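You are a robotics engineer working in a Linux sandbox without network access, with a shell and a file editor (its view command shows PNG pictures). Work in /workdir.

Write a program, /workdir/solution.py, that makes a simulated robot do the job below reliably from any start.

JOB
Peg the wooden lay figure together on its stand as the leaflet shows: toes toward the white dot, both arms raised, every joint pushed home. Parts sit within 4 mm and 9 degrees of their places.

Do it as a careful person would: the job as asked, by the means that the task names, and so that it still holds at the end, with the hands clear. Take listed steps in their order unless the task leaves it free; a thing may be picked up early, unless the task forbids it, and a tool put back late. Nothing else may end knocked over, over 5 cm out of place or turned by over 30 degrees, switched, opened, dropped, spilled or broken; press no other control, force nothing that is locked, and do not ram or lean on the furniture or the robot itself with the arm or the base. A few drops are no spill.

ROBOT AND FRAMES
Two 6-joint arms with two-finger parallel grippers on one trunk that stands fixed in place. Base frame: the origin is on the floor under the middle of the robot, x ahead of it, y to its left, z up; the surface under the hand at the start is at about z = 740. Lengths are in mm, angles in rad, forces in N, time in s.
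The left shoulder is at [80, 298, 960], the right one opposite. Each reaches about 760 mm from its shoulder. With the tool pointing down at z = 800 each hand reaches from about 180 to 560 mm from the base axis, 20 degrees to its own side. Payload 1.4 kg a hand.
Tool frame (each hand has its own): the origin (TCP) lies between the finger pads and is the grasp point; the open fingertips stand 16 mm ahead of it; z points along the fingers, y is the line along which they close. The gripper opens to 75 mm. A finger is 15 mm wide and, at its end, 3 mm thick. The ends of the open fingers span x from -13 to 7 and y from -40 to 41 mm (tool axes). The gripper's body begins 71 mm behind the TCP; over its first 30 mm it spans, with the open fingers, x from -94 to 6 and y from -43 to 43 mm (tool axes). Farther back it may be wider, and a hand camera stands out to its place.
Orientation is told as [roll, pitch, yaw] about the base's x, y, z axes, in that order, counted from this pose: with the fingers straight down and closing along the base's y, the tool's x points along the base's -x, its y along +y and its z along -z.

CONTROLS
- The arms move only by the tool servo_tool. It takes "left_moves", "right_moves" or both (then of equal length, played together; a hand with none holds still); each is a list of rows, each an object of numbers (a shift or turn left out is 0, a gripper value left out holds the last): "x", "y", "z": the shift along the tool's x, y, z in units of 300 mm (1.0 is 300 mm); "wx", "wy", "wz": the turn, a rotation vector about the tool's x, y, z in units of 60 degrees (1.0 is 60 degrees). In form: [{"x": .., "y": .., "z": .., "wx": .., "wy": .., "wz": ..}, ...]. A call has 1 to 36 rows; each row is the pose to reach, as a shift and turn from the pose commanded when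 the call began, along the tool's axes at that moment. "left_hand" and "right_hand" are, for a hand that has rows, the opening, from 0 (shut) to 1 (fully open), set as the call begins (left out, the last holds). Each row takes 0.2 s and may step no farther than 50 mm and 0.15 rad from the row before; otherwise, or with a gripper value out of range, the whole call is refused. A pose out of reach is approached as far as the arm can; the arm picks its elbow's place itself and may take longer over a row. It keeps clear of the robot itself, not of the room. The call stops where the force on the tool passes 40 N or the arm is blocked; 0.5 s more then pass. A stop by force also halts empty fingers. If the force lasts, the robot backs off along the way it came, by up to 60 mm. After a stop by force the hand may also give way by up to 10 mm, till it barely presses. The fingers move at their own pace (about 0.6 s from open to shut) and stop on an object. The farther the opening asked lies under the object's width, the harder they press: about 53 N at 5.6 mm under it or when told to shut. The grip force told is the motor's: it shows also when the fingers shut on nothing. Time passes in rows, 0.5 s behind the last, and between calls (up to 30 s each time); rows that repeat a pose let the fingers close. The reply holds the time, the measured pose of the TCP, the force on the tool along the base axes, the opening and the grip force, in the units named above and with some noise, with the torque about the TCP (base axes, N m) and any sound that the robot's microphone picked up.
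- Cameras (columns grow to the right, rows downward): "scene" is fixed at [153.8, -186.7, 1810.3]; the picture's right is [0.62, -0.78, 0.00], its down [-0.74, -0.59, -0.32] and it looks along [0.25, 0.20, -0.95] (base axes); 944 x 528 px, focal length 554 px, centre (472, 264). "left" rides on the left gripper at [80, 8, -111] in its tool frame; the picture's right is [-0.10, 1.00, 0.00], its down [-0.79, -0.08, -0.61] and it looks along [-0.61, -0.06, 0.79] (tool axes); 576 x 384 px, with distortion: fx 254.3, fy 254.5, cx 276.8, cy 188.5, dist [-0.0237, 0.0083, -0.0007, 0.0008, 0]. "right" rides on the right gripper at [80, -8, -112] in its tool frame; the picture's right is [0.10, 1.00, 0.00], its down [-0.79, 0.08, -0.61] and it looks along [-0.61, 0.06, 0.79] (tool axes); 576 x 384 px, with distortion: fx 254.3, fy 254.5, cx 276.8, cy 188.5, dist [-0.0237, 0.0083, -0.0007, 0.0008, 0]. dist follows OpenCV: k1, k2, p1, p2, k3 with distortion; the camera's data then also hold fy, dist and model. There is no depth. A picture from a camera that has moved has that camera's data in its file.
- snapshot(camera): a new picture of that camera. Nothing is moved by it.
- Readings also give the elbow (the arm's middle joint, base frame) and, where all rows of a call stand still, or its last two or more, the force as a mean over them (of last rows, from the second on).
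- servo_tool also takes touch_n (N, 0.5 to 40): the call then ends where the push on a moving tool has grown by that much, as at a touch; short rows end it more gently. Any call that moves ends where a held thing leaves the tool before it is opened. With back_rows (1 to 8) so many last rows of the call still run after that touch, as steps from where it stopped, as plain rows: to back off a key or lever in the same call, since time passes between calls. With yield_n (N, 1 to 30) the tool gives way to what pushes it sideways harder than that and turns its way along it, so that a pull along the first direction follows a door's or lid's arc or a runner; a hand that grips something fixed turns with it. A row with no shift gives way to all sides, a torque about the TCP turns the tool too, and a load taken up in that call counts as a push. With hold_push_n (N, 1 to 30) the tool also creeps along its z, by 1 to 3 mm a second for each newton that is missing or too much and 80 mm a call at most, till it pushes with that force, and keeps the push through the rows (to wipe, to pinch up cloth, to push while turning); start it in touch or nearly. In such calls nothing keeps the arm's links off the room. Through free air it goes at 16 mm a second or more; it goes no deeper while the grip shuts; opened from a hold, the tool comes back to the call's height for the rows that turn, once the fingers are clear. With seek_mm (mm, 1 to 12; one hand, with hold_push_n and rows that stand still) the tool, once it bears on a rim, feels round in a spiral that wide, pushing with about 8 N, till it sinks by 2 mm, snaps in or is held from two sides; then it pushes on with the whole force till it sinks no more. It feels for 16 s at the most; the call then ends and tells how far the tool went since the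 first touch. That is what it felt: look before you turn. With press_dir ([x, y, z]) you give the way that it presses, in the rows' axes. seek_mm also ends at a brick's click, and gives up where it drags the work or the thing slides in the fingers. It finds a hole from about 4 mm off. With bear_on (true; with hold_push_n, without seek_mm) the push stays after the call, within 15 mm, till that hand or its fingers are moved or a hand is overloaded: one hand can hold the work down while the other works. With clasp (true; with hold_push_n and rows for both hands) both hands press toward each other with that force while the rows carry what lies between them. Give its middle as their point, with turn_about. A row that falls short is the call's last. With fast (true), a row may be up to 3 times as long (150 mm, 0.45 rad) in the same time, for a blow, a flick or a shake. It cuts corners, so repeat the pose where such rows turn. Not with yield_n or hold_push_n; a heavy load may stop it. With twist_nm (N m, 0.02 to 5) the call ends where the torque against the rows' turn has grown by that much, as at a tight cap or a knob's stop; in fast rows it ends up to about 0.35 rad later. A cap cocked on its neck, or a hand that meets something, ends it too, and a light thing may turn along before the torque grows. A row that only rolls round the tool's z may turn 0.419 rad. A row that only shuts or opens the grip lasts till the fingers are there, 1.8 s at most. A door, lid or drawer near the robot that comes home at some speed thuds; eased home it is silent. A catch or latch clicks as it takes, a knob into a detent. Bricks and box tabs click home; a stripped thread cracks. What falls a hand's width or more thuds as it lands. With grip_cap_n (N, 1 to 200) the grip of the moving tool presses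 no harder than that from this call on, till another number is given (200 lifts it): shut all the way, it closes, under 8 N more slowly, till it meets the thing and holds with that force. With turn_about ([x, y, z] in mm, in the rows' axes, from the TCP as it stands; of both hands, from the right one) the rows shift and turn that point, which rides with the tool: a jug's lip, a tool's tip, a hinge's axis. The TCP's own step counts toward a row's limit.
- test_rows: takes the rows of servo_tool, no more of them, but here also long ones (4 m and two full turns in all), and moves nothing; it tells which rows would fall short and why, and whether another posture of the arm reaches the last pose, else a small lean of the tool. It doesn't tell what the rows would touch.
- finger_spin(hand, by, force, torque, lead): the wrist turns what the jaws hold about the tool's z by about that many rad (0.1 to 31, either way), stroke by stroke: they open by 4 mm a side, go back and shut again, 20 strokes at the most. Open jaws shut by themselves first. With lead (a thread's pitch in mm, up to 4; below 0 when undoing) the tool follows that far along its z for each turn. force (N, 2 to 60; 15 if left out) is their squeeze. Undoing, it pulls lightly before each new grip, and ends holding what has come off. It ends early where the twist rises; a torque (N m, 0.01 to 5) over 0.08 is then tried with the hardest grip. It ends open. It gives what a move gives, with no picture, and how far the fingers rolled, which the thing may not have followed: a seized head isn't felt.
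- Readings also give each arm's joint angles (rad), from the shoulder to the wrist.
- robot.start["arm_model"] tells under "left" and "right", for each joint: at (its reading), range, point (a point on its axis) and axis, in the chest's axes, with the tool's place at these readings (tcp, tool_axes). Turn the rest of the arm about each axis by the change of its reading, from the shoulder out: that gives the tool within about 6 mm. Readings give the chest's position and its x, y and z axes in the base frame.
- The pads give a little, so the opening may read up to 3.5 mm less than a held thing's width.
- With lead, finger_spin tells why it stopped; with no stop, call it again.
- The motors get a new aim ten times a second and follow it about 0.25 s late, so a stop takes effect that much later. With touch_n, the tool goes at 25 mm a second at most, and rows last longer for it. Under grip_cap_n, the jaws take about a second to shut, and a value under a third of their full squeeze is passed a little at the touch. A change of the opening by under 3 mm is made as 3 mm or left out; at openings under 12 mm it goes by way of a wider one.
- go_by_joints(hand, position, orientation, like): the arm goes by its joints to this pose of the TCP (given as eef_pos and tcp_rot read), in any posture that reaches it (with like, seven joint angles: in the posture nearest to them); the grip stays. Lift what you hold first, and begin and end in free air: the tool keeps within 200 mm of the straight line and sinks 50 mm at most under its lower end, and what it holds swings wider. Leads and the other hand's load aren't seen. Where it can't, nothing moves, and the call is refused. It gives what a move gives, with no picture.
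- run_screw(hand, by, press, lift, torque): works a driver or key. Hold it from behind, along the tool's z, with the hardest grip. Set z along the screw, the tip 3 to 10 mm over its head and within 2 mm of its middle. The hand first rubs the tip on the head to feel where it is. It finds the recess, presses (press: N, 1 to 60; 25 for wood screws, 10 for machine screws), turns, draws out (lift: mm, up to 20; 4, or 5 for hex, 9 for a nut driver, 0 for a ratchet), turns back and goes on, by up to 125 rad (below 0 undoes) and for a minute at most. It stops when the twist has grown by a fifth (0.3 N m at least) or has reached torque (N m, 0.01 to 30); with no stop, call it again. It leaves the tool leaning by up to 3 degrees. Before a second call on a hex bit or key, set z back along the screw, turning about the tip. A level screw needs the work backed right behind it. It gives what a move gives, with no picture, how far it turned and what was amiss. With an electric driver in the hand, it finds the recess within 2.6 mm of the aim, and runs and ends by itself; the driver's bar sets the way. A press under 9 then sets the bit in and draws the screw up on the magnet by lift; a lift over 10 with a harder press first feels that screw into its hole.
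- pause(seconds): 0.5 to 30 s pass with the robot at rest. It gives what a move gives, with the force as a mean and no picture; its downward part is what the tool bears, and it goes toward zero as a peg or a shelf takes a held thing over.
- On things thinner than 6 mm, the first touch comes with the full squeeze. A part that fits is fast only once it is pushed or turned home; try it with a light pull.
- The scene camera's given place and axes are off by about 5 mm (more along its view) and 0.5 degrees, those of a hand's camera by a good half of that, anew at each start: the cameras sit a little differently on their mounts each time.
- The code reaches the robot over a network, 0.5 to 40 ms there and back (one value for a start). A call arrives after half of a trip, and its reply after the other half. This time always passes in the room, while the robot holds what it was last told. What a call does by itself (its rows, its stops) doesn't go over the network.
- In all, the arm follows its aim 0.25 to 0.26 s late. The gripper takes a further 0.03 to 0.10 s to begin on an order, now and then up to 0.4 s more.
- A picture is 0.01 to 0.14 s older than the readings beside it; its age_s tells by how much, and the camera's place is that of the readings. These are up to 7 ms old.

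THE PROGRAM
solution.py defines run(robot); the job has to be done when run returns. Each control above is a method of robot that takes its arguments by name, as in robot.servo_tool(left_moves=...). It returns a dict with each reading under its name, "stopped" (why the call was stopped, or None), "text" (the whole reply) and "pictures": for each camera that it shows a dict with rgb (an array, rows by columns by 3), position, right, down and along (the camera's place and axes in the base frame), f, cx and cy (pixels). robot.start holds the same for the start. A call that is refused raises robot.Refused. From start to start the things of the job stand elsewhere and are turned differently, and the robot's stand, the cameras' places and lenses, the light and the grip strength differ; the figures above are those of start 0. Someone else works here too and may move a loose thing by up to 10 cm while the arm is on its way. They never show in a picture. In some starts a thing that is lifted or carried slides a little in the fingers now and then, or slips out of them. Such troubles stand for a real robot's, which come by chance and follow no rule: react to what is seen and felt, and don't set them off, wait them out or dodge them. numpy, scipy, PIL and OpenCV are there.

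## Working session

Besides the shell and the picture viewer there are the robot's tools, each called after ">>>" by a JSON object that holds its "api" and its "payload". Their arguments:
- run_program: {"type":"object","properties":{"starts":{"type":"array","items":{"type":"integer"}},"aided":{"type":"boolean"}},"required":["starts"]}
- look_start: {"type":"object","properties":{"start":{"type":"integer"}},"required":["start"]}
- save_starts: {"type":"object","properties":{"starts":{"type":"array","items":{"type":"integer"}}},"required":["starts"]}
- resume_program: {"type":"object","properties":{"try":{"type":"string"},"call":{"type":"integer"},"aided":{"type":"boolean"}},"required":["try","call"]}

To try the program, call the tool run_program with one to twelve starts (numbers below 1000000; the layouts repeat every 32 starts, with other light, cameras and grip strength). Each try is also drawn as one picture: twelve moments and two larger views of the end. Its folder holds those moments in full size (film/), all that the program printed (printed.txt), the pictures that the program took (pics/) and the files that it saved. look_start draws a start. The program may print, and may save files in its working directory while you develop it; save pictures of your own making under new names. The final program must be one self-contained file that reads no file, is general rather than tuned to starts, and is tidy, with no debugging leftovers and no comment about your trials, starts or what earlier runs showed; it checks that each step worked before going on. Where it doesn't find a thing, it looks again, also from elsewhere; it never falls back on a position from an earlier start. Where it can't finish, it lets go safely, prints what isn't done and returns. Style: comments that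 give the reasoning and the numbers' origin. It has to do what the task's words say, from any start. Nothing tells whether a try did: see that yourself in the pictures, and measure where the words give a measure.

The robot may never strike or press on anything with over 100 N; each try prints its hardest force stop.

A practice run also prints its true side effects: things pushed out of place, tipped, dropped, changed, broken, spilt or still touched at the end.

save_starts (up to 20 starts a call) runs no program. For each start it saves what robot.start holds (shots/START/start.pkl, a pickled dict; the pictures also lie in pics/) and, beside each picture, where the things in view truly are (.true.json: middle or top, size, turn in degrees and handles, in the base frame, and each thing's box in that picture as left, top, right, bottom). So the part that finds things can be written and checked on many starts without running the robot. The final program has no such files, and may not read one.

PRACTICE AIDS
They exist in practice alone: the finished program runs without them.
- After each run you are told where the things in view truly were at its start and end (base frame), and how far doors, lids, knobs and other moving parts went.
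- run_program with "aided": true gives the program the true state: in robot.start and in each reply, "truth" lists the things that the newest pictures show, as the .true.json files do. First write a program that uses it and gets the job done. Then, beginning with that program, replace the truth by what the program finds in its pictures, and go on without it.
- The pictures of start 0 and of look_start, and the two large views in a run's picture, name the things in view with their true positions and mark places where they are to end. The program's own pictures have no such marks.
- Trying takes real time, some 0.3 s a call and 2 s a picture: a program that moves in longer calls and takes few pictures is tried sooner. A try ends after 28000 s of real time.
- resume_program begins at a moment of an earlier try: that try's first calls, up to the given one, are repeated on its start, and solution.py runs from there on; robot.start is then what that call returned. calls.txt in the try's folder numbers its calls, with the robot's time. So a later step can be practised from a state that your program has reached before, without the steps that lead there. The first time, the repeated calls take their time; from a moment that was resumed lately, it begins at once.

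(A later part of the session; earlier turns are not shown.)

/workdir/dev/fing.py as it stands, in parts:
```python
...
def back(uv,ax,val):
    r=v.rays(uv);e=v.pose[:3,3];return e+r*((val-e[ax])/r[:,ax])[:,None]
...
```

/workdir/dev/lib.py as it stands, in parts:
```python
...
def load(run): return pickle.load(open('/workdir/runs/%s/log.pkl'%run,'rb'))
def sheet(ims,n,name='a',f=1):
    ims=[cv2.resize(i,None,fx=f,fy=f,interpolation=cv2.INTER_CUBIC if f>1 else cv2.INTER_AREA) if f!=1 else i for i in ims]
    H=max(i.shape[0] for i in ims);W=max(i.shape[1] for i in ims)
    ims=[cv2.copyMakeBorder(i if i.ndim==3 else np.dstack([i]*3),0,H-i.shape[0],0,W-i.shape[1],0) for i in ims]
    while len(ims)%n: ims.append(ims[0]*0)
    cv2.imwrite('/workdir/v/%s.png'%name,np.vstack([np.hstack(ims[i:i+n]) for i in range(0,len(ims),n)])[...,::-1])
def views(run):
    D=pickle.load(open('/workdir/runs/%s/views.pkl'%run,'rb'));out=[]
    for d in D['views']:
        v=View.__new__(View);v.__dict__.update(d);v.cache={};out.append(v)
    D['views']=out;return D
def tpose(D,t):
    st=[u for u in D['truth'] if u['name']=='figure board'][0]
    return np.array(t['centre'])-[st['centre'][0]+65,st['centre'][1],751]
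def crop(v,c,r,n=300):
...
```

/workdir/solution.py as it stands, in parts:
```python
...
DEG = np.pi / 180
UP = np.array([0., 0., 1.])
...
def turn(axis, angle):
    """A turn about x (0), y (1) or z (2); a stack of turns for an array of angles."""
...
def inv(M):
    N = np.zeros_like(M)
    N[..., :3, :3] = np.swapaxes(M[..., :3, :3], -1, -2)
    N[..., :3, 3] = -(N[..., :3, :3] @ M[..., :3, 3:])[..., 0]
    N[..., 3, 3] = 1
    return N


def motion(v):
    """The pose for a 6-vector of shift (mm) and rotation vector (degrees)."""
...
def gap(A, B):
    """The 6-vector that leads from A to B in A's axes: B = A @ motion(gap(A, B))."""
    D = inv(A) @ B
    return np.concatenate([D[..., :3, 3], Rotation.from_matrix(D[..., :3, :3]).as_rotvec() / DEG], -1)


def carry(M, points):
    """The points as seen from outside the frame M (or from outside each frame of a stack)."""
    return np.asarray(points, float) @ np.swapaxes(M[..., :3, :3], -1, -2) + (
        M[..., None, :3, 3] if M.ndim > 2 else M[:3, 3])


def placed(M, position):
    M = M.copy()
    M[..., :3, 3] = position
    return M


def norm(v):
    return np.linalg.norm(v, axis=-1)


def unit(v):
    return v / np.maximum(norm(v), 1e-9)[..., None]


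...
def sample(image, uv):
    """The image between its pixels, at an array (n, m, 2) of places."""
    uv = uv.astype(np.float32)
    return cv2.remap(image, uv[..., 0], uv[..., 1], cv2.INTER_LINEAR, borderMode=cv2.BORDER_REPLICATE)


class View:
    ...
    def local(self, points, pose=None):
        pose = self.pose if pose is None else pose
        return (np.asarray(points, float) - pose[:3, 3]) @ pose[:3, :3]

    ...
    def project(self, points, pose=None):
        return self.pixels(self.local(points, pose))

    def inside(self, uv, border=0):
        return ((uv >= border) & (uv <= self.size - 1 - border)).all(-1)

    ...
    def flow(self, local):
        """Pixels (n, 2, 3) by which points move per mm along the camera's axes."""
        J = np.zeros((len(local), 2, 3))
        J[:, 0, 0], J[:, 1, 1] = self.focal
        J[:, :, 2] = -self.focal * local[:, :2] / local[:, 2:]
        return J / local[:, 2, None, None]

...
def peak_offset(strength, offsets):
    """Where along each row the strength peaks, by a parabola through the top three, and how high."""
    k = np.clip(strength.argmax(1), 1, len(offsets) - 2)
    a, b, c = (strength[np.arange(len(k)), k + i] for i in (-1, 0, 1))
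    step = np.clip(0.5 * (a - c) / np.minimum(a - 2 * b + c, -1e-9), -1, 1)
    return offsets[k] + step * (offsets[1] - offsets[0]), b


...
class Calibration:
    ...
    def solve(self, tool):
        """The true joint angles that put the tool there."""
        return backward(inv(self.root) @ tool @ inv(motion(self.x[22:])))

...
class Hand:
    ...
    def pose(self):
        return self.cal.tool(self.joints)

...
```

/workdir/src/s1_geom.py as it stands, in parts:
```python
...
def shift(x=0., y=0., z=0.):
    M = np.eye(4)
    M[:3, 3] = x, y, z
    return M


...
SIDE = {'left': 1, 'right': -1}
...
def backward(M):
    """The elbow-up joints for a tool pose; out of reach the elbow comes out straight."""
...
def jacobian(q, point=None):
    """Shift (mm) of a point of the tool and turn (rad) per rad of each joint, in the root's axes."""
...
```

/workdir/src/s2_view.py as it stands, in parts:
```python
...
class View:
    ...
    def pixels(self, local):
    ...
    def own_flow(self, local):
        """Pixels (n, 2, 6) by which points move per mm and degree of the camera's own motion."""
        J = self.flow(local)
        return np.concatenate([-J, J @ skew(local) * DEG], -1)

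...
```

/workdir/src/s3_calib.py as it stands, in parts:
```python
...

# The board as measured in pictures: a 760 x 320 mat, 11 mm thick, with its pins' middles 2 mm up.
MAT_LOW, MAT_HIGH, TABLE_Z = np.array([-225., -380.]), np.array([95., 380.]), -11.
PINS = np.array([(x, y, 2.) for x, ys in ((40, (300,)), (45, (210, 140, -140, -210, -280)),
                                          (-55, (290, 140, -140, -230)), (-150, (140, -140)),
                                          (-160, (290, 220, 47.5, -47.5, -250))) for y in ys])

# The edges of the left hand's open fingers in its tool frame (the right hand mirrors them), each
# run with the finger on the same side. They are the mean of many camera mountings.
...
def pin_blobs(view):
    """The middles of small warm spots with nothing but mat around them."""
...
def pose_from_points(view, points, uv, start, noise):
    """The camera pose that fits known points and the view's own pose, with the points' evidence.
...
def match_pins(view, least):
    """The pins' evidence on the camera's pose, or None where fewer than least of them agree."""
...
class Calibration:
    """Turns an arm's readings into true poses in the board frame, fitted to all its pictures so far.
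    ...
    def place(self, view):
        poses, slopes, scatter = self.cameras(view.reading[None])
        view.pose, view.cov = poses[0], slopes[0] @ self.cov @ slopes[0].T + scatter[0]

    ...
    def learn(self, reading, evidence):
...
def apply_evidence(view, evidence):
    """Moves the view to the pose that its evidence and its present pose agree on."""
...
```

View /workdir/v/a.png

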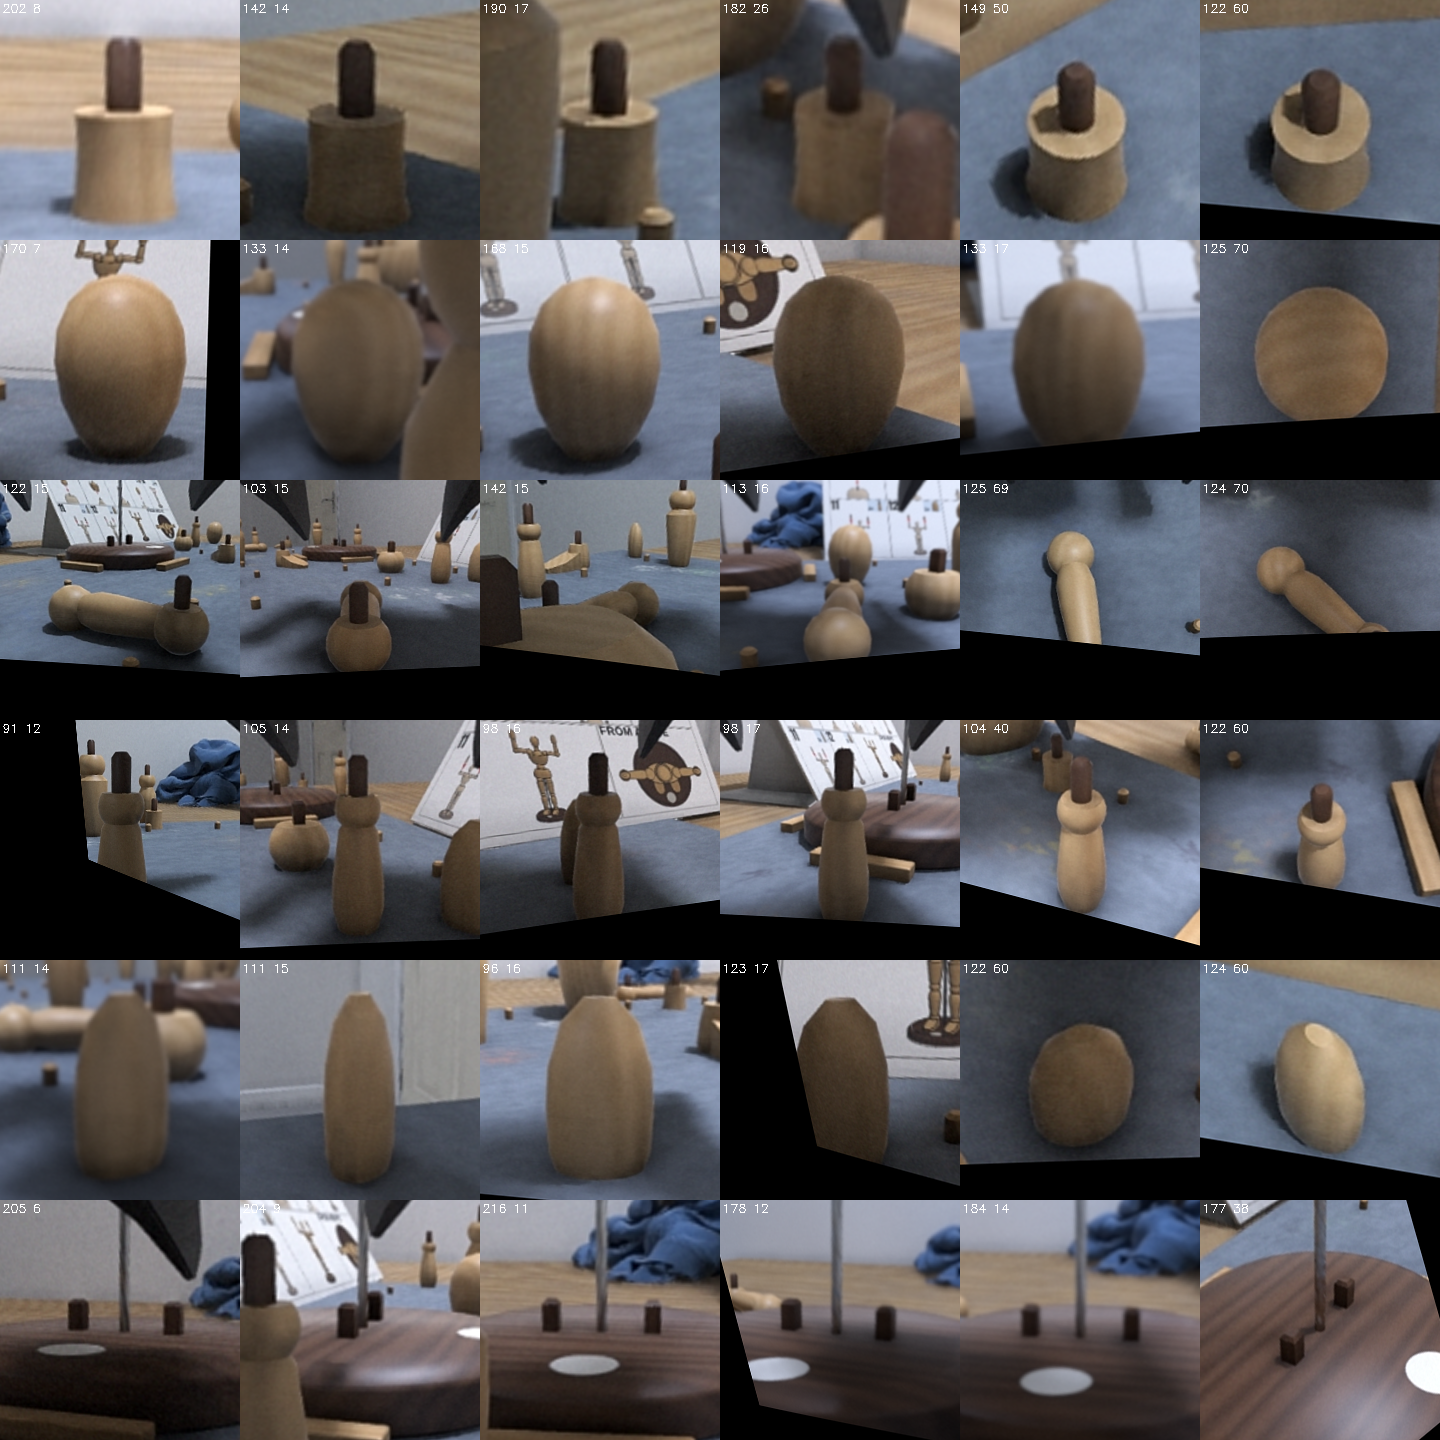

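```bash
cd /workdir; ls -la --time-style=full-iso runs/007_start0/{solution.py,views.pkl,film.png}; cat > dev/shapefit.py <<'E'
exec(open('/workdir/dev/lib.py').read())
def lathe(rings,n=32,power=2.,at=(0,0,0)):
    a=np.arange(n)*2*np.pi/n;c,s=np.cos(a),np.sin(a);k=(abs(c)**power+abs(s)**power)**(-1/power)
    return np.concatenate([np.c_[r[1]*c*k,r[-1]*s*k,np.full(n,r[0])] for r in rings])+at
def rpeg(p,at): return lathe([(0,p['pr']),(p['ph']-p['pc'],p['pr']),(p['ph'],p['pt'])],16,at=at)
def speg(p,at,h=None):
    h=h or p['sh'];return np.array([(x*r,y*r,z) for z,r in ((0,p['sr']),(h-p['sc'],p['sr']),(h,p['st'])) for x in (1,-1) for y in (1,-1)])+at
def ball(c,r,lo,hi,at=(0,0,0),n=9,ry=1):
    a=np.linspace(np.arcsin(np.clip((lo-c)/r,-1,1)),np.arcsin(np.clip((hi-c)/r,-1,1)),n)
    return lathe([(c+r*np.sin(t),r*np.cos(t)+1e-3,ry*r*np.cos(t)+1e-3) for t in a],at=at)
P=dict(pr=3,ph=12,pc=1.3,pt=1.9,sr=3,sh=12,sc=1.3,st=2)
def add(name,*v):
    for i,a in enumerate(v): P[name+str(i)]=a
def g(p,name): return [p[k] for k in p if k.rstrip('0123456789')==name and k!=name]
add('footr',9.5,9.3,8.6,7.5);add('footw',6.5,5,9.5,18,10.5,26,8.5,33,4,38.5);add('footz',17,5);P['footh']=21
add('shinr',7.5,8.6,9.8,10.8,10.9,9.8,7.5);add('shinb',55,10);P['shinh']=62
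add('thighr',9,10.3,11.6,12.7,13,8.5);add('thighb',58,12);P['thighh']=66;P['thighz']=46
add('pelx',33,33.5,33.5,32,26);add('pely',17,18,18,16.5,13);P['pelp']=3;P['pelh']=36
add('waistb',11,15.5);P['waisth']=22
add('torx',22,30,36,39,40);add('tory',14,17.5,19.5,20,19.5);P['torh']=40;P['torp']=2.;add('domex',20,19,15,7);add('domey',18,17,13.5,7);P['domeh']=58;P['shoulder']=32
add('neckr',9,8,7.9,8.3);P['neckh']=17
add('headr',8.5,12.5,15.2,16.4,16.3,14,9.5,3)
add('armb',8.5,11,8.5,10,53);add('armr',7,8.6,8.3,7);P['armz']=8.5;P['armh']=17
add('forer',7.5,8.4,8.3,7.3,6);add('foreb',39,7.7);P['foreh']=44
add('handx',9,10.8,11,10,7.5,3.5);add('handy',5.8,7,7,6.4,4.8,2.3)
P['standh']=16;add('standr',64,64,60);P['standy']=19;P['standp']=10;P['rodr']=2;P['rody']=0
def shapes(p):
    S={}
    h=p['footh'];w=g(p,'footw');z0,z1=g(p,'footz')
    S['foot']=[lathe(zip((0,7,14,h),g(p,'footr'))),np.array([(s*x,-y,k*(z0+(z1-z0)*(y-5)/33.5)) for x,y in zip(w[::2],w[1::2]) for s in (1,-1) for k in (0,1)]),rpeg(p,(0,0,h))]
    S['shin']=[lathe(zip((0,10,20,30,36,42,48),g(p,'shinr'))),ball(*g(p,'shinb'),48,p['shinh']),rpeg(p,(0,0,p['shinh']))]
    S['thigh']=[lathe(zip((0,12,24,36,p['thighz'],51),g(p,'thighr'))),ball(*g(p,'thighb'),50,p['thighh']),rpeg(p,(0,0,p['thighh']))]
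    S['pelvis']=[lathe(zip((0,8,20,28,p['pelh']),g(p,'pelx'),g(p,'pely')),power=p['pelp']),speg(p,(0,0,p['pelh']))]
    S['waist ball']=[ball(*g(p,'waistb'),0,p['waisth']),speg(p,(0,0,p['waisth']))]
    h=p['torh']
    S['torso']=[lathe(zip((0,10,20,30,h),g(p,'torx'),g(p,'tory')),power=p['torp']),lathe(zip((h,47,53,p['domeh']),g(p,'domex'),g(p,'domey'))),rpeg(p,(0,0,p['domeh'])),speg(p,(p['shoulder'],0,h)),speg(p,(-p['shoulder'],0,h))]
    S['neck']=[lathe(zip((0,6),g(p,'neckr')[:2])),lathe(zip((6,12,p['neckh']),g(p,'neckr')[1:])),rpeg(p,(0,0,p['neckh']))]
    S['head']=[lathe(zip((0,6,13,21,28,35,41,44),g(p,'headr')))]
    c0,r0,c1,r1,L=g(p,'armb')
    S['arm']=[ball(c0,r0,0,30),ball(c1,r1,0,p['armh'],at=(L,0,0)),lathe(zip((8,19,32,46),g(p,'armr')))[:,[2,0,1]]+[0,0,p['armz']],rpeg(p,(L,0,p['armh']))]
    S['forearm']=[lathe(zip((0,8,16,26,34),g(p,'forer'))),ball(*g(p,'foreb'),34,p['foreh']),rpeg(p,(0,0,p['foreh']))]
    S['hand']=[lathe(zip((0,6,14,23,30,36),g(p,'handx'),g(p,'handy')))]
    h=p['standh']
    S['stand']=[lathe(zip((0,h-4,h),g(p,'standr')),64),lathe([(h,p['rodr']),(187,p['rodr'])],12,at=(0,p['rody'],0)),speg(p,(p['standy'],0,h),p['standp']),speg(p,(-p['standy'],0,h),p['standp'])]
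    return S
CEN={'foot':(0,-14.5,16.5),'arm':(26,0,14.5)}
def outline(v,M,pieces,planes,spacing=2.):
    out=[];eye=carry(inv(M),v.pose[:3,3]);off=0
    for k,V in enumerate(pieces):
        uv=v.project(carry(M,V));h=cv2.convexHull(uv.astype(np.float32),returnPoints=False)[:,0];a,b=h,np.roll(h,-1)
        d=uv[b]-uv[a];L=norm(d);cum=np.r_[0,np.cumsum(L)];s=np.arange(spacing/2,cum[-1],spacing);e=np.searchsorted(cum,s)-1;t=(s-cum[e])/L[e]
        n=unit(np.c_[d[e,1],-d[e,0]]);Q=V[a[e]]*(1-t[:,None])+V[b[e]]*t[:,None];ok=np.ones(len(s),bool)
        for j,W in enumerate(pieces):
            if j==k: continue
            q=v.project(carry(M,Q));hull=cv2.convexHull(v.project(carry(M,W)).astype(np.float32))
            if len(V)in(48,12) and len(W) not in (48,12):
                A=planes[j];f0=A[:,:3]@eye+A[:,3];f1=Q@A[:,:3].T+A[:,3]-.8;den=f1-f0
                with np.errstate(all='ignore'):
                    tt=-f0/den;lo=np.where(den<0,tt,0).max(1);hi=np.where(den>0,tt,1).min(1)
                ok&=~(np.maximum(lo,0)<np.minimum(hi,1))
            else: ok&=np.array([cv2.pointPolygonTest(hull,tuple(map(float,x)),True)<-1.5 for x in q])
        out.append((a[e][ok]+off,b[e][ok]+off,t[ok],n[ok]));off+=len(V)
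    return [np.concatenate(x) for x in zip(*out)]
def measure(v,uv,n,reach):
    off=np.arange(-reach-1,reach+1.01,.5);pr=sample(v.smooth,uv[:,None]+off[:,None]*n[:,None]);d=pr[:,2:]-pr[:,:-2]
    m=d.mean(-1,keepdims=True);s=np.sqrt(m[...,0]**2+4*((d-m)**2).sum(-1))
    return peak_offset(s*np.exp(-(off[1:-1]/reach/2)**2),off[1:-1])
if __name__=='__main__':
  items=[];cams=[]
  S=shapes(P)
  for run in ('007_start0','007_start3'):
    D=views(run)
    for t in D['truth']:
        name=t['name'][7:]
        if name not in S: continue
        R=turn(2,t['yaw']*DEG);M=placed(R,tpose(D,t)-R[:3,:3]@np.array(CEN.get(name,(0,0,0))));M[2,3]=t['foot_top_z'][0]-751;c=tpose(D,t)
        if name=='stand': M[:2,3]=0,0;c=np.array([0,0,20.])
        vs=[v for v in D['views'] if v.local(c)[2]>20 and v.inside(v.project(c),20) and v.project(c)[1]<150 and norm(c-v.pose[:3,3])<(290 if name in('torso','stand') else 200)]
        items.append(dict(name=name,M=M,M0=M,vs=vs,c=c,sh=np.zeros((len(vs),2))))
  keys=list(P);x0=np.array([P[k] for k in keys],float);x=x0.copy()
  for it,reach in enumerate((5,4,3,3,2,2,2,1.5,1.5,1.5)):
    p=dict(zip(keys,x));S=shapes(p);V={k:np.concatenate(s) for k,s in S.items()};PL={k:[ConvexHull(q).equations for q in s] for k,s in S.items()}
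    dS=[shapes(dict(p,**{k:p[k]+.01})) for k in keys];dV={k:np.stack([(np.concatenate(d[k])-V[k])/.01 for d in dS],-1) for k in S}
    H=np.eye(len(x))/1.5**2;b=-(x-x0)/1.5**2;back=[]
    for I in items:
        k=I['name'];nv=len(I['vs']);N=len(x)+3+2*nv;h=np.zeros((N,N));r=np.zeros(N);I['dbg']=[]
        for j,v in enumerate(I['vs']):
            a,bb,t,n=outline(v,I['M'],S[k],PL[k]);Q=V[k][a]*(1-t[:,None])+V[k][bb]*t[:,None];W=carry(I['M'],Q);uv=v.project(W)+I['sh'][j]
            miss,st=measure(v,uv,n,reach);w=(st>4)*v.inside(uv,4)*(uv[:,1]<175)*(abs(miss)<reach)/(.3**2+miss**2)/4*np.where(Q[:,2]<1,.15,1)
            Jw=np.einsum('ni,nij->nj',n,v.flow(v.local(W)))@v.pose[:3,:3].T;Jl=Jw@I['M'][:3,:3]
            J=np.zeros((len(t),N));J[:,:len(x)]=np.einsum('ni,nik->nk',Jl,dV[k][a]*(1-t[:,None,None])+dV[k][bb]*t[:,None,None])
            J[:,len(x):len(x)+2]=Jl[:,:2];J[:,len(x)+2]=(Jl*np.cross(UP,Q)).sum(1)*DEG;J[:,len(x)+3+2*j:len(x)+5+2*j]=n
            h+=J.T*w@J;r+=J.T@(w*miss);I['dbg'].append((v,uv,W))
        m=len(x);pri=np.r_[1/np.array([2,2,.7])**2,np.full(2*nv,1/1.2**2)];g0=gap(I['M0'],I['M'])[[0,1,5]];h[m:,m:]+=np.diag(pri);r[m:]-=pri*np.r_[g0,I['sh'].ravel()]
        K=np.linalg.inv(h[m:,m:]);H+=h[:m,:m]-h[:m,m:]@K@h[m:,:m];b+=r[:m]-h[:m,m:]@K@r[m:];back.append((K,h[m:,:m],r[m:]))
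    dx=np.linalg.solve(H,b);x+=dx
    for I,(K,B,r) in zip(items,back):
        d=K@(r-B@dx);I['M']=I['M']@motion([d[0],d[1],0,0,0,d[2]]);I['sh']+=d[3:].reshape(-1,2)
  p=dict(zip(keys,x));last=None
  for k in keys:
    base=k.rstrip('0123456789')
    print(('' if base==last else ' | '+base+':')+' %.1f'%p[k],end='');last=base
  print();print([(I['name'][:4],len(I['vs']),np.round(I['M'][:2,3]-I['M0'][:2,3],1).tolist()) for I in items])
  pickle.dump(p,open('/workdir/dev/shape.pkl','wb'));ims=[]
  for k in S:
    L=sorted([(norm(I['c']-d[0].pose[:3,3])*(1+(d[0].pose[2,3]-I['c'][2])/150),I,d) for I in items if I['name']==k for d in I['dbg']],key=lambda a:a[0])
    for _,I,(v,uv,W) in (L[0],L[2],L[len(L)//2]):
        lo,hi=uv.min(0),uv.max(0);f=230/max(hi-lo+8) if k!='stand' else 4;c=(lo+hi)/2 if k!='stand' else v.project(I['c']);A=np.array([[-f,0,120+f*c[0]],[0,-f,120+f*c[1]]])
        im=cv2.warpAffine(v.rgb,A,(240,240),flags=cv2.INTER_CUBIC)
        for q in uv@A[:,:2].T+A[:,2]: cv2.circle(im,tuple(np.round(q*16).astype(int).tolist()),14,(0,255,0),-1,cv2.LINE_AA,4)
        ims.append(im)
  sheet(ims,6,'a')
E
rm v/a.png; time python3 dev/shapefit.py
```

```text
-rw-r--r-- 1 agent agent  1449811 1970-01-01 00:00:00.000000000 +0000 runs/007_start0/film.png
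-rw-r--r-- 1 agent agent    42527 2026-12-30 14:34:28.942943754 +0000 runs/007_start0/solution.py
-rw-r--r-- 1 agent agent 46736588 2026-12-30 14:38:56.175315334 +0000 runs/007_start0/views.pkl
 | pr: 2.9 | ph: 11.8 | pc: 1.7 | pt: 1.7 | sr: 3.0 | sh: 11.9 | sc: 1.5 | st: 1.9 | footr: 10.1 9.9 9.1 7.9 | footw: 8.6 4.7 9.7 18.2 10.2 24.3 9.1 32.6 4.2 37.8 | footz: 14.0 3.2 | footh: 20.3 | shinr: 7.1 8.3 9.8 10.5 10.7 9.5 6.3 | shinb: 54.5 9.7 | shinh: 60.9 | thighr: 9.3 10.3 11.7 12.9 13.0 7.2 | thighb: 57.2 11.3 | thighh: 65.1 | thighz: 45.4 | pelx: 33.8 33.3 33.4 30.1 22.9 | pely: 17.5 18.4 18.0 16.3 12.1 | pelp: 3.0 | pelh: 35.3 | waistb: 9.6 15.5 | waisth: 20.6 | torx: 26.4 31.5 35.9 39.1 39.8 | tory: 13.9 16.1 18.3 19.8 19.7 | torh: 41.5 | torp: 2.0 | domex: 20.0 18.3 15.1 8.9 | domey: 19.1 18.2 14.6 9.9 | domeh: 56.6 | shoulder: 31.5 | neckr: 8.9 7.6 7.8 7.9 | neckh: 16.5 | headr: 9.1 12.4 15.1 16.4 16.0 13.6 8.1 0.8 | armb: 7.5 11.1 8.6 10.4 52.8 | armr: 7.5 8.9 8.0 6.6 | armz: 8.5 | armh: 16.3 | forer: 7.4 8.6 8.3 7.0 6.0 | foreb: 38.8 7.1 | foreh: 43.1 | handx: 10.2 11.0 11.2 10.0 7.7 2.3 | handy: 6.5 7.0 7.1 6.5 5.1 1.6 | standh: 16.7 | standr: 65.1 64.4 59.4 | standy: 19.4 | standp: 10.4 | rodr: 1.9 | rody: 0.1
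[('foot', 5, [-1.4, -0.2]), ('foot', 5, [-0.4, -0.8]), ('shin', 5, [-1.1, -0.8]), ('shin', 4, [-0.3, 0.4]), ('thig', 5, [-1.3, -0.6]), ('thig', 3, [-0.5, -0.1]), ('pelv', 4, [0.4, 0.0]), ('wais', 8, [0.1, 0.4]), ('tors', 3, [-0.6, -0.6]), ('neck', 5, [-1.2, 0.4]), ('head', 5, [0.7, -0.2]), ('arm', 6, [-0.4, 0.3]), ('arm', 3, [-0.0, -1.1]), ('fore', 6, [-0.2, -0.3]), ('fore', 9, [0.2, 0.0]), ('hand', 4, [-0.7, -0.1]), ('hand', 10, [0.1, 0.1]), ('stan', 6, [-1.9, 0.8]), ('foot', 4, [-0.8, 0.1]), ('foot', 0, [0.0, 0.0]), ('shin', 5, [0.2, -0.0]), ('shin', 6, [0.4, 0.1]), ('thig', 6, [-0.1, -0.2]), ('thig', 5, [-1.9, -0.6]), ('pelv', 4, [0.2, 0.7]), ('wais', 8, [-0.6, 0.4]), ('tors', 6, [-0.5, 0.2]), ('neck', 3, [-0.6, -0.4]), ('head', 9, [-0.6, -0.2]), ('arm', 1, [-0.7, -0.9]), ('arm', 8, [-0.6, 0.0]), ('fore', 3, [-0.3, -0.8]), ('fore', 0, [-0.0, 0.0]), ('hand', 4, [-0.4, 0.4]), ('stan', 14, [-0.7, -0.4]), ('hand', 7, [-0.0, -0.1])]
real	0m9.215s
user	0m8.836s
sys	0m0.364s
```

View /workdir/v/a.png

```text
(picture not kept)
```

```bash
cd /workdir; cat > dev/pinfit.py <<'E'
exec(open('/workdir/dev/lib.py').read())
from scipy.optimize import least_squares
obs=[]
for run in ('007_start0','007_start3','006_start0','006_start3'):
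    for v in views(run)['views']:
        b=pin_blobs(v)
        if len(b)<5: continue
        m,w=cKDTree(v.project(PINS)).query(b);ok=m<2.5
        if ok.sum()>=5: obs.append((v,w[ok],b[ok]))
print(len(obs),np.bincount(np.concatenate([o[1] for o in obs])))
P=PINS.copy()
for it in range(6):
    H=np.eye(34)/1.**2;g=-(P-PINS)[:,:2].ravel()/1.**2;res=[]
    for v,w,b in obs:
        v.cov=np.eye(6)*100;v.pose,_=pose_from_points(v,P[w],b,v.pose,.25);loc=v.local(P[w]);r=(b-v.pixels(loc)).ravel();res+=list(r)
        Jc=v.own_flow(loc).reshape(-1,6);F=v.flow(loc)@v.pose[:3,:3].T;J=np.zeros((len(r),34))
        for i,k in enumerate(w): J[2*i:2*i+2,2*k:2*k+2]=F[i][:,:2]
        W=np.diag(1/(.15**2+r**2));W=W-W@Jc@np.linalg.solve(Jc.T@W@Jc,Jc.T@W);H+=J.T@W@J;g+=J.T@W@r
    P[:,:2]+=np.linalg.solve(H,g).reshape(-1,2)
print(np.std(res),np.median(np.abs(res)));print(np.c_[PINS[:,:2],(P-PINS)[:,:2]])
E
python3 dev/pinfit.py
```

```text
72 [28 26 40 35 25 25 26 45 39 28 30 35 17 23 27 25 26]
0.10272785710972362 0.04825161494488839
[[  40.    300.      0.11    0.39]
 [  45.    210.      0.1     0.24]
 [  45.    140.      0.06    0.17]
 [  45.   -140.     -0.27    0.17]
 [  45.   -210.     -0.35    0.31]
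 [  45.   -280.     -0.38    0.44]
 [ -55.    290.      0.09    0.41]
 [ -55.    140.      0.15    0.19]
 [ -55.   -140.     -0.06    0.17]
 [ -55.   -230.     -0.24    0.34]
 [-150.    140.      0.17    0.27]
 [-150.   -140.      0.07    0.21]
 [-160.    290.      0.14    0.53]
 [-160.    220.      0.13    0.34]
 [-160.     47.5     0.15   -2.29]
 [-160.    -47.5     0.12   -2.35]
 [-160.   -250.      0.02    0.48]]
```

```bash
cd /workdir; python3 - <<'E'
s=open('src/s3_calib.py').read()
a=s.index('MAT_LOW, MAT_HIGH');b=s.index('# The edges of the left')
s=s[:a]+'''MAT_LOW, MAT_HIGH, TABLE_Z = np.array([-220., -380.]), np.array([100., 380.]), -11.
PINS = np.array([(x, y, 3.3) for x, ys in ((45, (300,)), (50, (210, 140, -140, -210, -280)),
                                           (-50, (290, 140, -140, -230)), (-145, (140, -140)),
                                           (-155, (290, 220, 45, -50, -250))) for y in ys])

'''+s[b:]
s=s.replace("middles 2 mm up","middles 3.3 mm up")
open('src/s3_calib.py','w').write(s)
s=open('dev/lib.py').read()
s=s.replace("st['centre'][0]+65","st['centre'][0]+60")
s+='''
def recal(run):
    D=views(run)
    for n in SIDE:
        c=Calibration(SIDE[n]);c.mount=D['cal'][n]['mount'];vs=[v for v in D['views'] if v.name==n]
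        for v in vs:
            c.place(v);v.ev=match_pins(v,6 if len(c.evidence)<2 else 4)
            if v.ev: c.learn(v.reading,v.ev)
        for v in vs:
            c.place(v)
            if v.ev: apply_evidence(v,v.ev)
        print(n,len(c.evidence),len(vs),c.x);D['cal'][n]=c.__dict__
    for v in D['views']: v.cache={}
    D['views']=[v.__dict__ for v in D['views']];pickle.dump(D,open('/workdir/runs/%s/views.pkl'%run,'wb'))
'''
open('dev/lib.py','w').write(s)
s=open('dev/shapefit.py').read()
s=s.replace("if len(V)in(48,12) and len(W) not in (48,12):","if len(V)in(48,12,24) and len(W) not in (48,12):").replace("(L[0],L[2],L[len(L)//2])","(L[0],L[2],L[len(L)//2]) if k in('stand','torso','arm','pelvis') else ()")
open('dev/shapefit.py','w').write(s)
E
python3 -c "
exec(open('/workdir/dev/lib.py').read())
recal('007_start0');recal('007_start3')"; rm v/a.png; python3 dev/shapefit.py
```

```text
left 14 33 [ 12.02 -27.24  -1.27   0.07  -0.63  -0.4   -0.     0.08  -0.52   0.25  -0.59  -3.66   0.05   0.08   0.65   0.87   0.1    0.06   0.01   0.04   0.08   0.09  -0.02   0.46
   0.03   0.25   0.1   -0.07]
right 15 35 [ 25.68 -28.18  -2.42  -0.3   -0.68   0.37   0.     0.22  -0.13   3.34   1.34  -0.92   0.02   0.07   0.46   0.86   0.09   0.02   0.02   0.04   0.07   0.07   0.4    0.54
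   0.88  -0.06   0.09  -0.03]
left 11 30 [-37.87 -32.86  -1.41   0.02  -0.92  -0.31  -0.     0.34   0.12  -0.15  -1.24   2.1    0.02   0.04   0.46   1.18   0.1    0.02   0.03   0.07   0.12   0.1   -0.5   -0.02
   0.08   0.19   0.03   0.03]
right 13 29 [-35.44 -33.86  -1.75  -0.16  -1.05  -0.48  -0.     0.38  -0.31   0.62  -2.06   2.11   0.04   0.09   0.31   1.2    0.05   0.02   0.01   0.07   0.13   0.09  -0.1   -0.46
  -0.37  -0.03  -0.01   0.04]
 | pr: 2.9 | ph: 11.9 | pc: 1.7 | pt: 1.8 | sr: 2.9 | sh: 11.9 | sc: 1.5 | st: 1.9 | footr: 9.9 10.0 9.3 8.0 | footw: 8.6 4.7 9.8 18.3 10.2 24.5 9.2 32.5 4.3 37.9 | footz: 14.8 3.9 | footh: 21.0 | shinr: 7.0 8.2 9.8 10.4 10.7 10.0 7.0 | shinb: 55.8 9.7 | shinh: 62.2 | thighr: 9.1 10.5 11.7 12.9 13.1 8.2 | thighb: 58.2 11.3 | thighh: 66.1 | thighz: 46.2 | pelx: 33.7 33.1 33.3 30.2 22.8 | pely: 17.2 18.3 18.0 16.4 12.3 | pelp: 3.0 | pelh: 35.7 | waistb: 10.8 15.5 | waisth: 21.8 | torx: 25.7 31.5 36.0 38.9 40.9 | tory: 13.7 16.0 18.2 19.7 20.2 | torh: 39.2 | torp: 2.0 | domex: 20.0 18.6 16.1 9.3 | domey: 19.3 18.6 15.4 10.3 | domeh: 57.6 | shoulder: 31.9 | neckr: 8.9 7.8 7.8 8.0 | neckh: 17.0 | headr: 8.1 11.8 14.7 16.2 16.2 14.2 9.7 2.5 | armb: 8.6 11.2 9.7 10.4 52.7 | armr: 7.5 8.9 8.0 6.6 | armz: 9.6 | armh: 17.3 | forer: 7.0 8.6 8.4 7.1 6.1 | foreb: 40.0 7.2 | foreh: 44.3 | handx: 9.8 10.9 11.2 10.2 8.1 3.3 | handy: 6.2 7.1 7.1 6.6 5.3 2.1 | standh: 18.5 | standr: 64.4 63.5 58.9 | standy: 19.0 | standp: 9.9 | rodr: 1.9 | rody: 0.1
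[('foot', 5, [-1.1, -0.2]), ('foot', 5, [0.5, -0.8]), ('shin', 5, [-1.5, -0.9]), ('shin', 4, [-0.2, -0.2]), ('thig', 5, [-1.3, -0.8]), ('thig', 3, [0.0, -0.1]), ('pelv', 4, [-0.0, -0.1]), ('wais', 8, [0.2, 0.6]), ('tors', 3, [-0.6, -0.6]), ('neck', 5, [-0.9, 0.0]), ('head', 5, [0.5, 0.0]), ('arm', 6, [-0.7, 0.3]), ('arm', 3, [0.0, -1.1]), ('fore', 6, [-0.2, -0.3]), ('fore', 8, [0.3, 0.2]), ('hand', 5, [-0.6, 0.1]), ('hand', 10, [0.2, 0.2]), ('stan', 6, [0.7, -0.7]), ('foot', 4, [-0.3, -0.1]), ('foot', 0, [0.0, 0.0]), ('shin', 5, [-0.2, 0.2]), ('shin', 6, [0.4, 0.3]), ('thig', 6, [0.2, -0.0]), ('thig', 4, [-1.3, -0.8]), ('pelv', 4, [0.4, 0.7]), ('wais', 8, [-0.2, 0.5]), ('tors', 6, [-0.1, -0.2]), ('neck', 3, [0.0, -0.4]), ('head', 9, [-0.4, -0.1]), ('arm', 1, [-0.5, -0.4]), ('arm', 8, [-0.3, -0.0]), ('fore', 4, [0.0, -0.8]), ('fore', 0, [0.0, 0.0]), ('hand', 4, [-0.1, 0.5]), ('stan', 13, [-0.2, -0.3]), ('hand', 7, [0.0, 0.4])]
```

View /workdir/v/a.png

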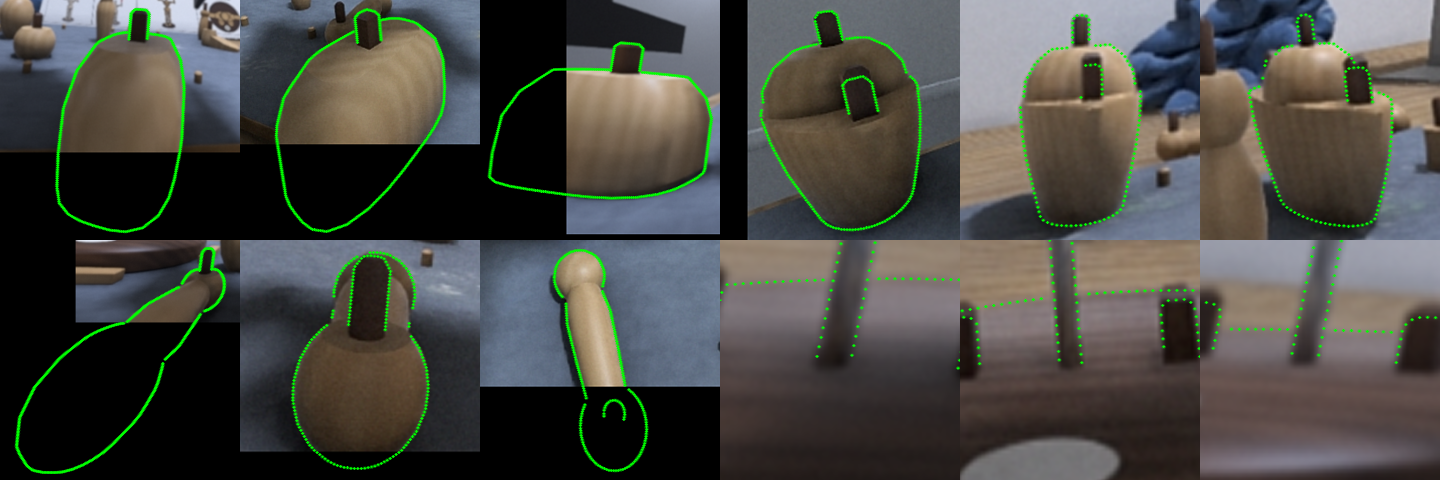

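```bash
cd /workdir; sed -i "s/P\['torh'\]=40/P['torh']=42.5/; s/zip((h,47,53,p\['domeh'\])/zip((h,48,54,p['domeh'])/" dev/shapefit.py; python3 dev/shapefit.py | head -1 | grep -o "torx.*neckr"; ls runs/003_start0 runs/004_start64; cat dev/exp_base.py | head -62; python3 - <<'E'
import pickle
L=pickle.load(open('/workdir/runs/004_start64/log.pkl','rb'))
print(len(L),type(L[5]),L[5].keys() if isinstance(L[5],dict) else len(L[5]))
E
```

```text
torx: 25.6 31.3 35.7 39.1 39.8 | tory: 13.7 16.0 18.2 19.8 19.8 | torh: 42.7 | torp: 2.0 | domex: 20.0 18.6 15.4 8.6 | domey: 19.1 18.2 14.7 10.0 | domeh: 57.6 | shoulder: 31.7 | neckr
runs/003_start0:
calls.txt
film
film.png
log.pkl
pics
printed.txt
solution.py

runs/004_start64:
calls.txt
film
film.png
log.pkl
pics
printed.txt
solution.py
import pickle,time,cv2
LOG=[]
class Arm:
    def __init__(s,robot,h):
        s.r=robot;s.h=h;s.cmd=tool(robot.start,h);s.last=robot.start
    def rows(s,goals,step=40,turn=0.13):
        out=[];A=s.cmd
        for B in goals:
            d=B[:3,3]-A[:3,3];w=rv(A[:3,:3].T@B[:3,:3])
            n=int(max(1,np.ceil(np.linalg.norm(d)/step),np.ceil(np.linalg.norm(w)/turn)))
            for i in range(1,n+1):
                out.append(T(A[:3,:3]@ex(w*i/n),A[:3,3]+d*i/n))
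            A=B
        return out
    def play(s,poses,hand=None,**kw):
        while poses:
            now,poses=poses[:36],poses[36:]
            rows=[]
            for P in now:
                D=inv(s.cmd)@P
                rows.append(dict(zip(['x','y','z','wx','wy','wz'],map(float,np.r_[D[:3,3]/300,rv(D)/np.radians(60)]))))
            if hand is not None: kw[s.h+'_hand']=float(hand)
            t=time.time()
            r=s.r.servo_tool(**{s.h+'_moves':rows},**kw);s.last=r;s.cmd=now[-1]
            LOG.append(dict(kind='move',h=s.h,cmd=s.cmd,kw=kw,r={k:v for k,v in r.items() if k!='pictures'},real=time.time()-t))
            extra=[l for l in r['text'].split('\n') if not l.startswith(('clock','left','right','chest','stops so'))]
            if extra: print('   >>',extra)
            if 'commanded pose is now the measured' in r['text']: s.cmd=tool(r,s.h)
            if r['stopped']: print('STOP',r['stopped']); return r
        return r
    def go(s,*goals,hand=None,step=40,turn=0.13,**kw): return s.play(s.rows(goals,step,turn),hand,**kw)
    def now(s): return tool(s.last,s.h)
    def err(s,G):
        M=s.now();return np.r_[M[:3,3]-G[:3,3],np.degrees(rv(M[:3,:3]@G[:3,:3].T))]
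    def settle(s,G,n=4,gain=1.0,tol=0.6,verbose=False):
        for i in range(n):
            e=s.err(G)
            if verbose: print('   settle',np.round(e,2))
            if np.linalg.norm(e[:3])<tol and np.linalg.norm(e[3:])<0.5: break
            s.go(T(ex(-np.radians(e[3:])*gain)@s.cmd[:3,:3],s.cmd[:3,3]-gain*e[:3]))
        if verbose: print('   settled',np.round(s.err(G),2))
def snap(robot,c,tag=''):
    r=robot.snapshot(camera=c);p=r['pictures'][c]
    LOG.append(dict(kind='pic',c=c,p=p,tag=tag,truth=r.get('truth')));return p
def save(): pickle.dump(LOG,open('log.pkl','wb'))
def view_pose(h,target,dist,az,el,alpha=0.33):
    R=ori(az,np.radians(52.3)-el+alpha)
    d=np.array([np.cos(az)*np.cos(el),np.sin(az)*np.cos(el),-np.sin(el)])
    return T(R,np.array(target)-dist*d-R@mount(h)[:3,3])
def up(M,z=965): return T(M[:3,:3],[M[0,3],M[1,3],max(M[2,3],z)])
def pause(robot,t):
    r=robot.pause(seconds=t);LOG.append(dict(kind='pause',r={k:v for k,v in r.items() if k!='pictures'}));return r
def survey(robot,h,a,n=7,seed=1):
    rng=np.random.default_rng(seed);s=SIDE[h];k=0
    while k<n:
        p=np.array([rng.uniform(250,450),rng.uniform(100,400) if s>0 else rng.uniform(-300,-20),rng.uniform(965,1020)])
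        az=np.arctan2(p[1]-300*s,p[0]-60)
        G=T(ori(az+rng.uniform(-.5,.5),rng.uniform(-.1,.6),rng.uniform(-.8,.8)*(k%2)),p);q=ik(h,G)
        if q is None or q[2]<0.6: continue
        C=G@mount(h);c=C[:3,3]+C[:3,:3]@[0,-0.4,1]*(751-C[2,3])/(C[:3,:3]@[0,-0.4,1])[2]
        if not(330<c[0]<520 and -150<c[1]<300): continue
        a.go(G);pause(robot,.5);snap(robot,h,'survey');k+=1
186 <class 'dict'> dict_keys(['kind', 'r'])
```

```bash
cd /workdir; cat > dev/stiff.py <<'E'
exec(open('/workdir/dev/lib.py').read())
for run in ('003_start0','003_start32','003_start64','004_start64'):
  L=load(run);cmd={};X=[];Y=[];Q=[]
  for e in L:
    if e['kind']=='move': cmd[e['h']]=e['cmd'];h=e['h']
    if e['kind']=='pause' and cmd:
        r=e['r'];base=shift(60,300*SIDE[h],960);M=shift(*r[h+'_eef_pos']);M[:3,:3]=Rotation.from_euler('xyz',r[h+'_tcp_rot']).as_matrix()@np.diag([-1,1,-1])
        q=backward(inv(base)@M);qc=backward(inv(base)@cmd[h]);J=jacobian(q);J[:3]/=1000
        X.append(qc-q);Y.append(J.T@np.r_[r[h+'_force'],r[h+'_torque']])
  X,Y=np.array(X),np.array(Y)
  print(run,len(X),'rms tau',Y.std(0),'rms dq',X.std(0)/DEG)
  print('   K',np.array([np.polyfit(X[:,j],Y[:,j],1)[0] for j in range(6)]),'corr',np.array([np.corrcoef(X[:,j],Y[:,j])[0,1] for j in range(6)]))
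E
python3 dev/stiff.py
```

```text
003_start0 0 rms tau nan rms dq nan
numpy/_core/_methods.py:222: RuntimeWarning: Degrees of freedom <= 0 for slice
  ret = _var(a, axis=axis, dtype=dtype, out=out, ddof=ddof,
numpy/_core/_methods.py:180: RuntimeWarning: invalid value encountered in divide
  arrmean = um.true_divide(arrmean, div, out=arrmean,
numpy/_core/_methods.py:214: RuntimeWarning: invalid value encountered in scalar divide
  ret = ret.dtype.type(ret / rcount)
Traceback (most recent call last):
  File "/workdir/dev/stiff.py", line 12, in <module>
    print('   K',np.array([np.polyfit(X[:,j],Y[:,j],1)[0] for j in range(6)]),'corr',np.array([np.corrcoef(X[:,j],Y[:,j])[0,1] for j in range(6)]))
                                      ~^^^^^
IndexError: too many indices for array: array is 1-dimensional, but 2 were indexed
```

```bash
cd /workdir; sed -i "s/if e\['kind'\]=='pause' and cmd:/if e['kind'] in('pause','move') and cmd:/" dev/stiff.py; python3 dev/stiff.py
```

```text
003_start0 79 rms tau [0.18 0.34 0.74 0.52 0.09 0.06] rms dq [0.11 0.26 0.3  0.96 0.44 0.57]
   K [ -5.79  -2.53 -57.91   7.4   -3.14  -1.6 ] corr [-0.06 -0.03 -0.41  0.24 -0.26 -0.25]
003_start32 92 rms tau [0.18 0.3  0.69 0.47 0.09 0.06] rms dq [0.25 0.3  0.37 1.05 0.42 0.61]
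   K [ -0.89  -1.5  -11.49   3.52  -0.83  -2.4 ] corr [-0.02 -0.03 -0.11  0.14 -0.07 -0.45]
003_start64 88 rms tau [0.18 0.32 0.68 0.47 0.1  0.06] rms dq [0.13 0.26 0.25 1.07 0.43 0.62]
   K [-11.77  -2.4  -67.07   4.73  -0.82  -2.64] corr [-0.15 -0.03 -0.44  0.19 -0.06 -0.46]
004_start64 105 rms tau [0.52 0.34 0.78 0.53 0.2  0.14] rms dq [0.17 0.21 0.26 0.78 0.88 1.17]
   K [-75.32  29.04 -91.39   2.44  -9.12  -5.19] corr [-0.42  0.31 -0.54  0.06 -0.71 -0.75]
```

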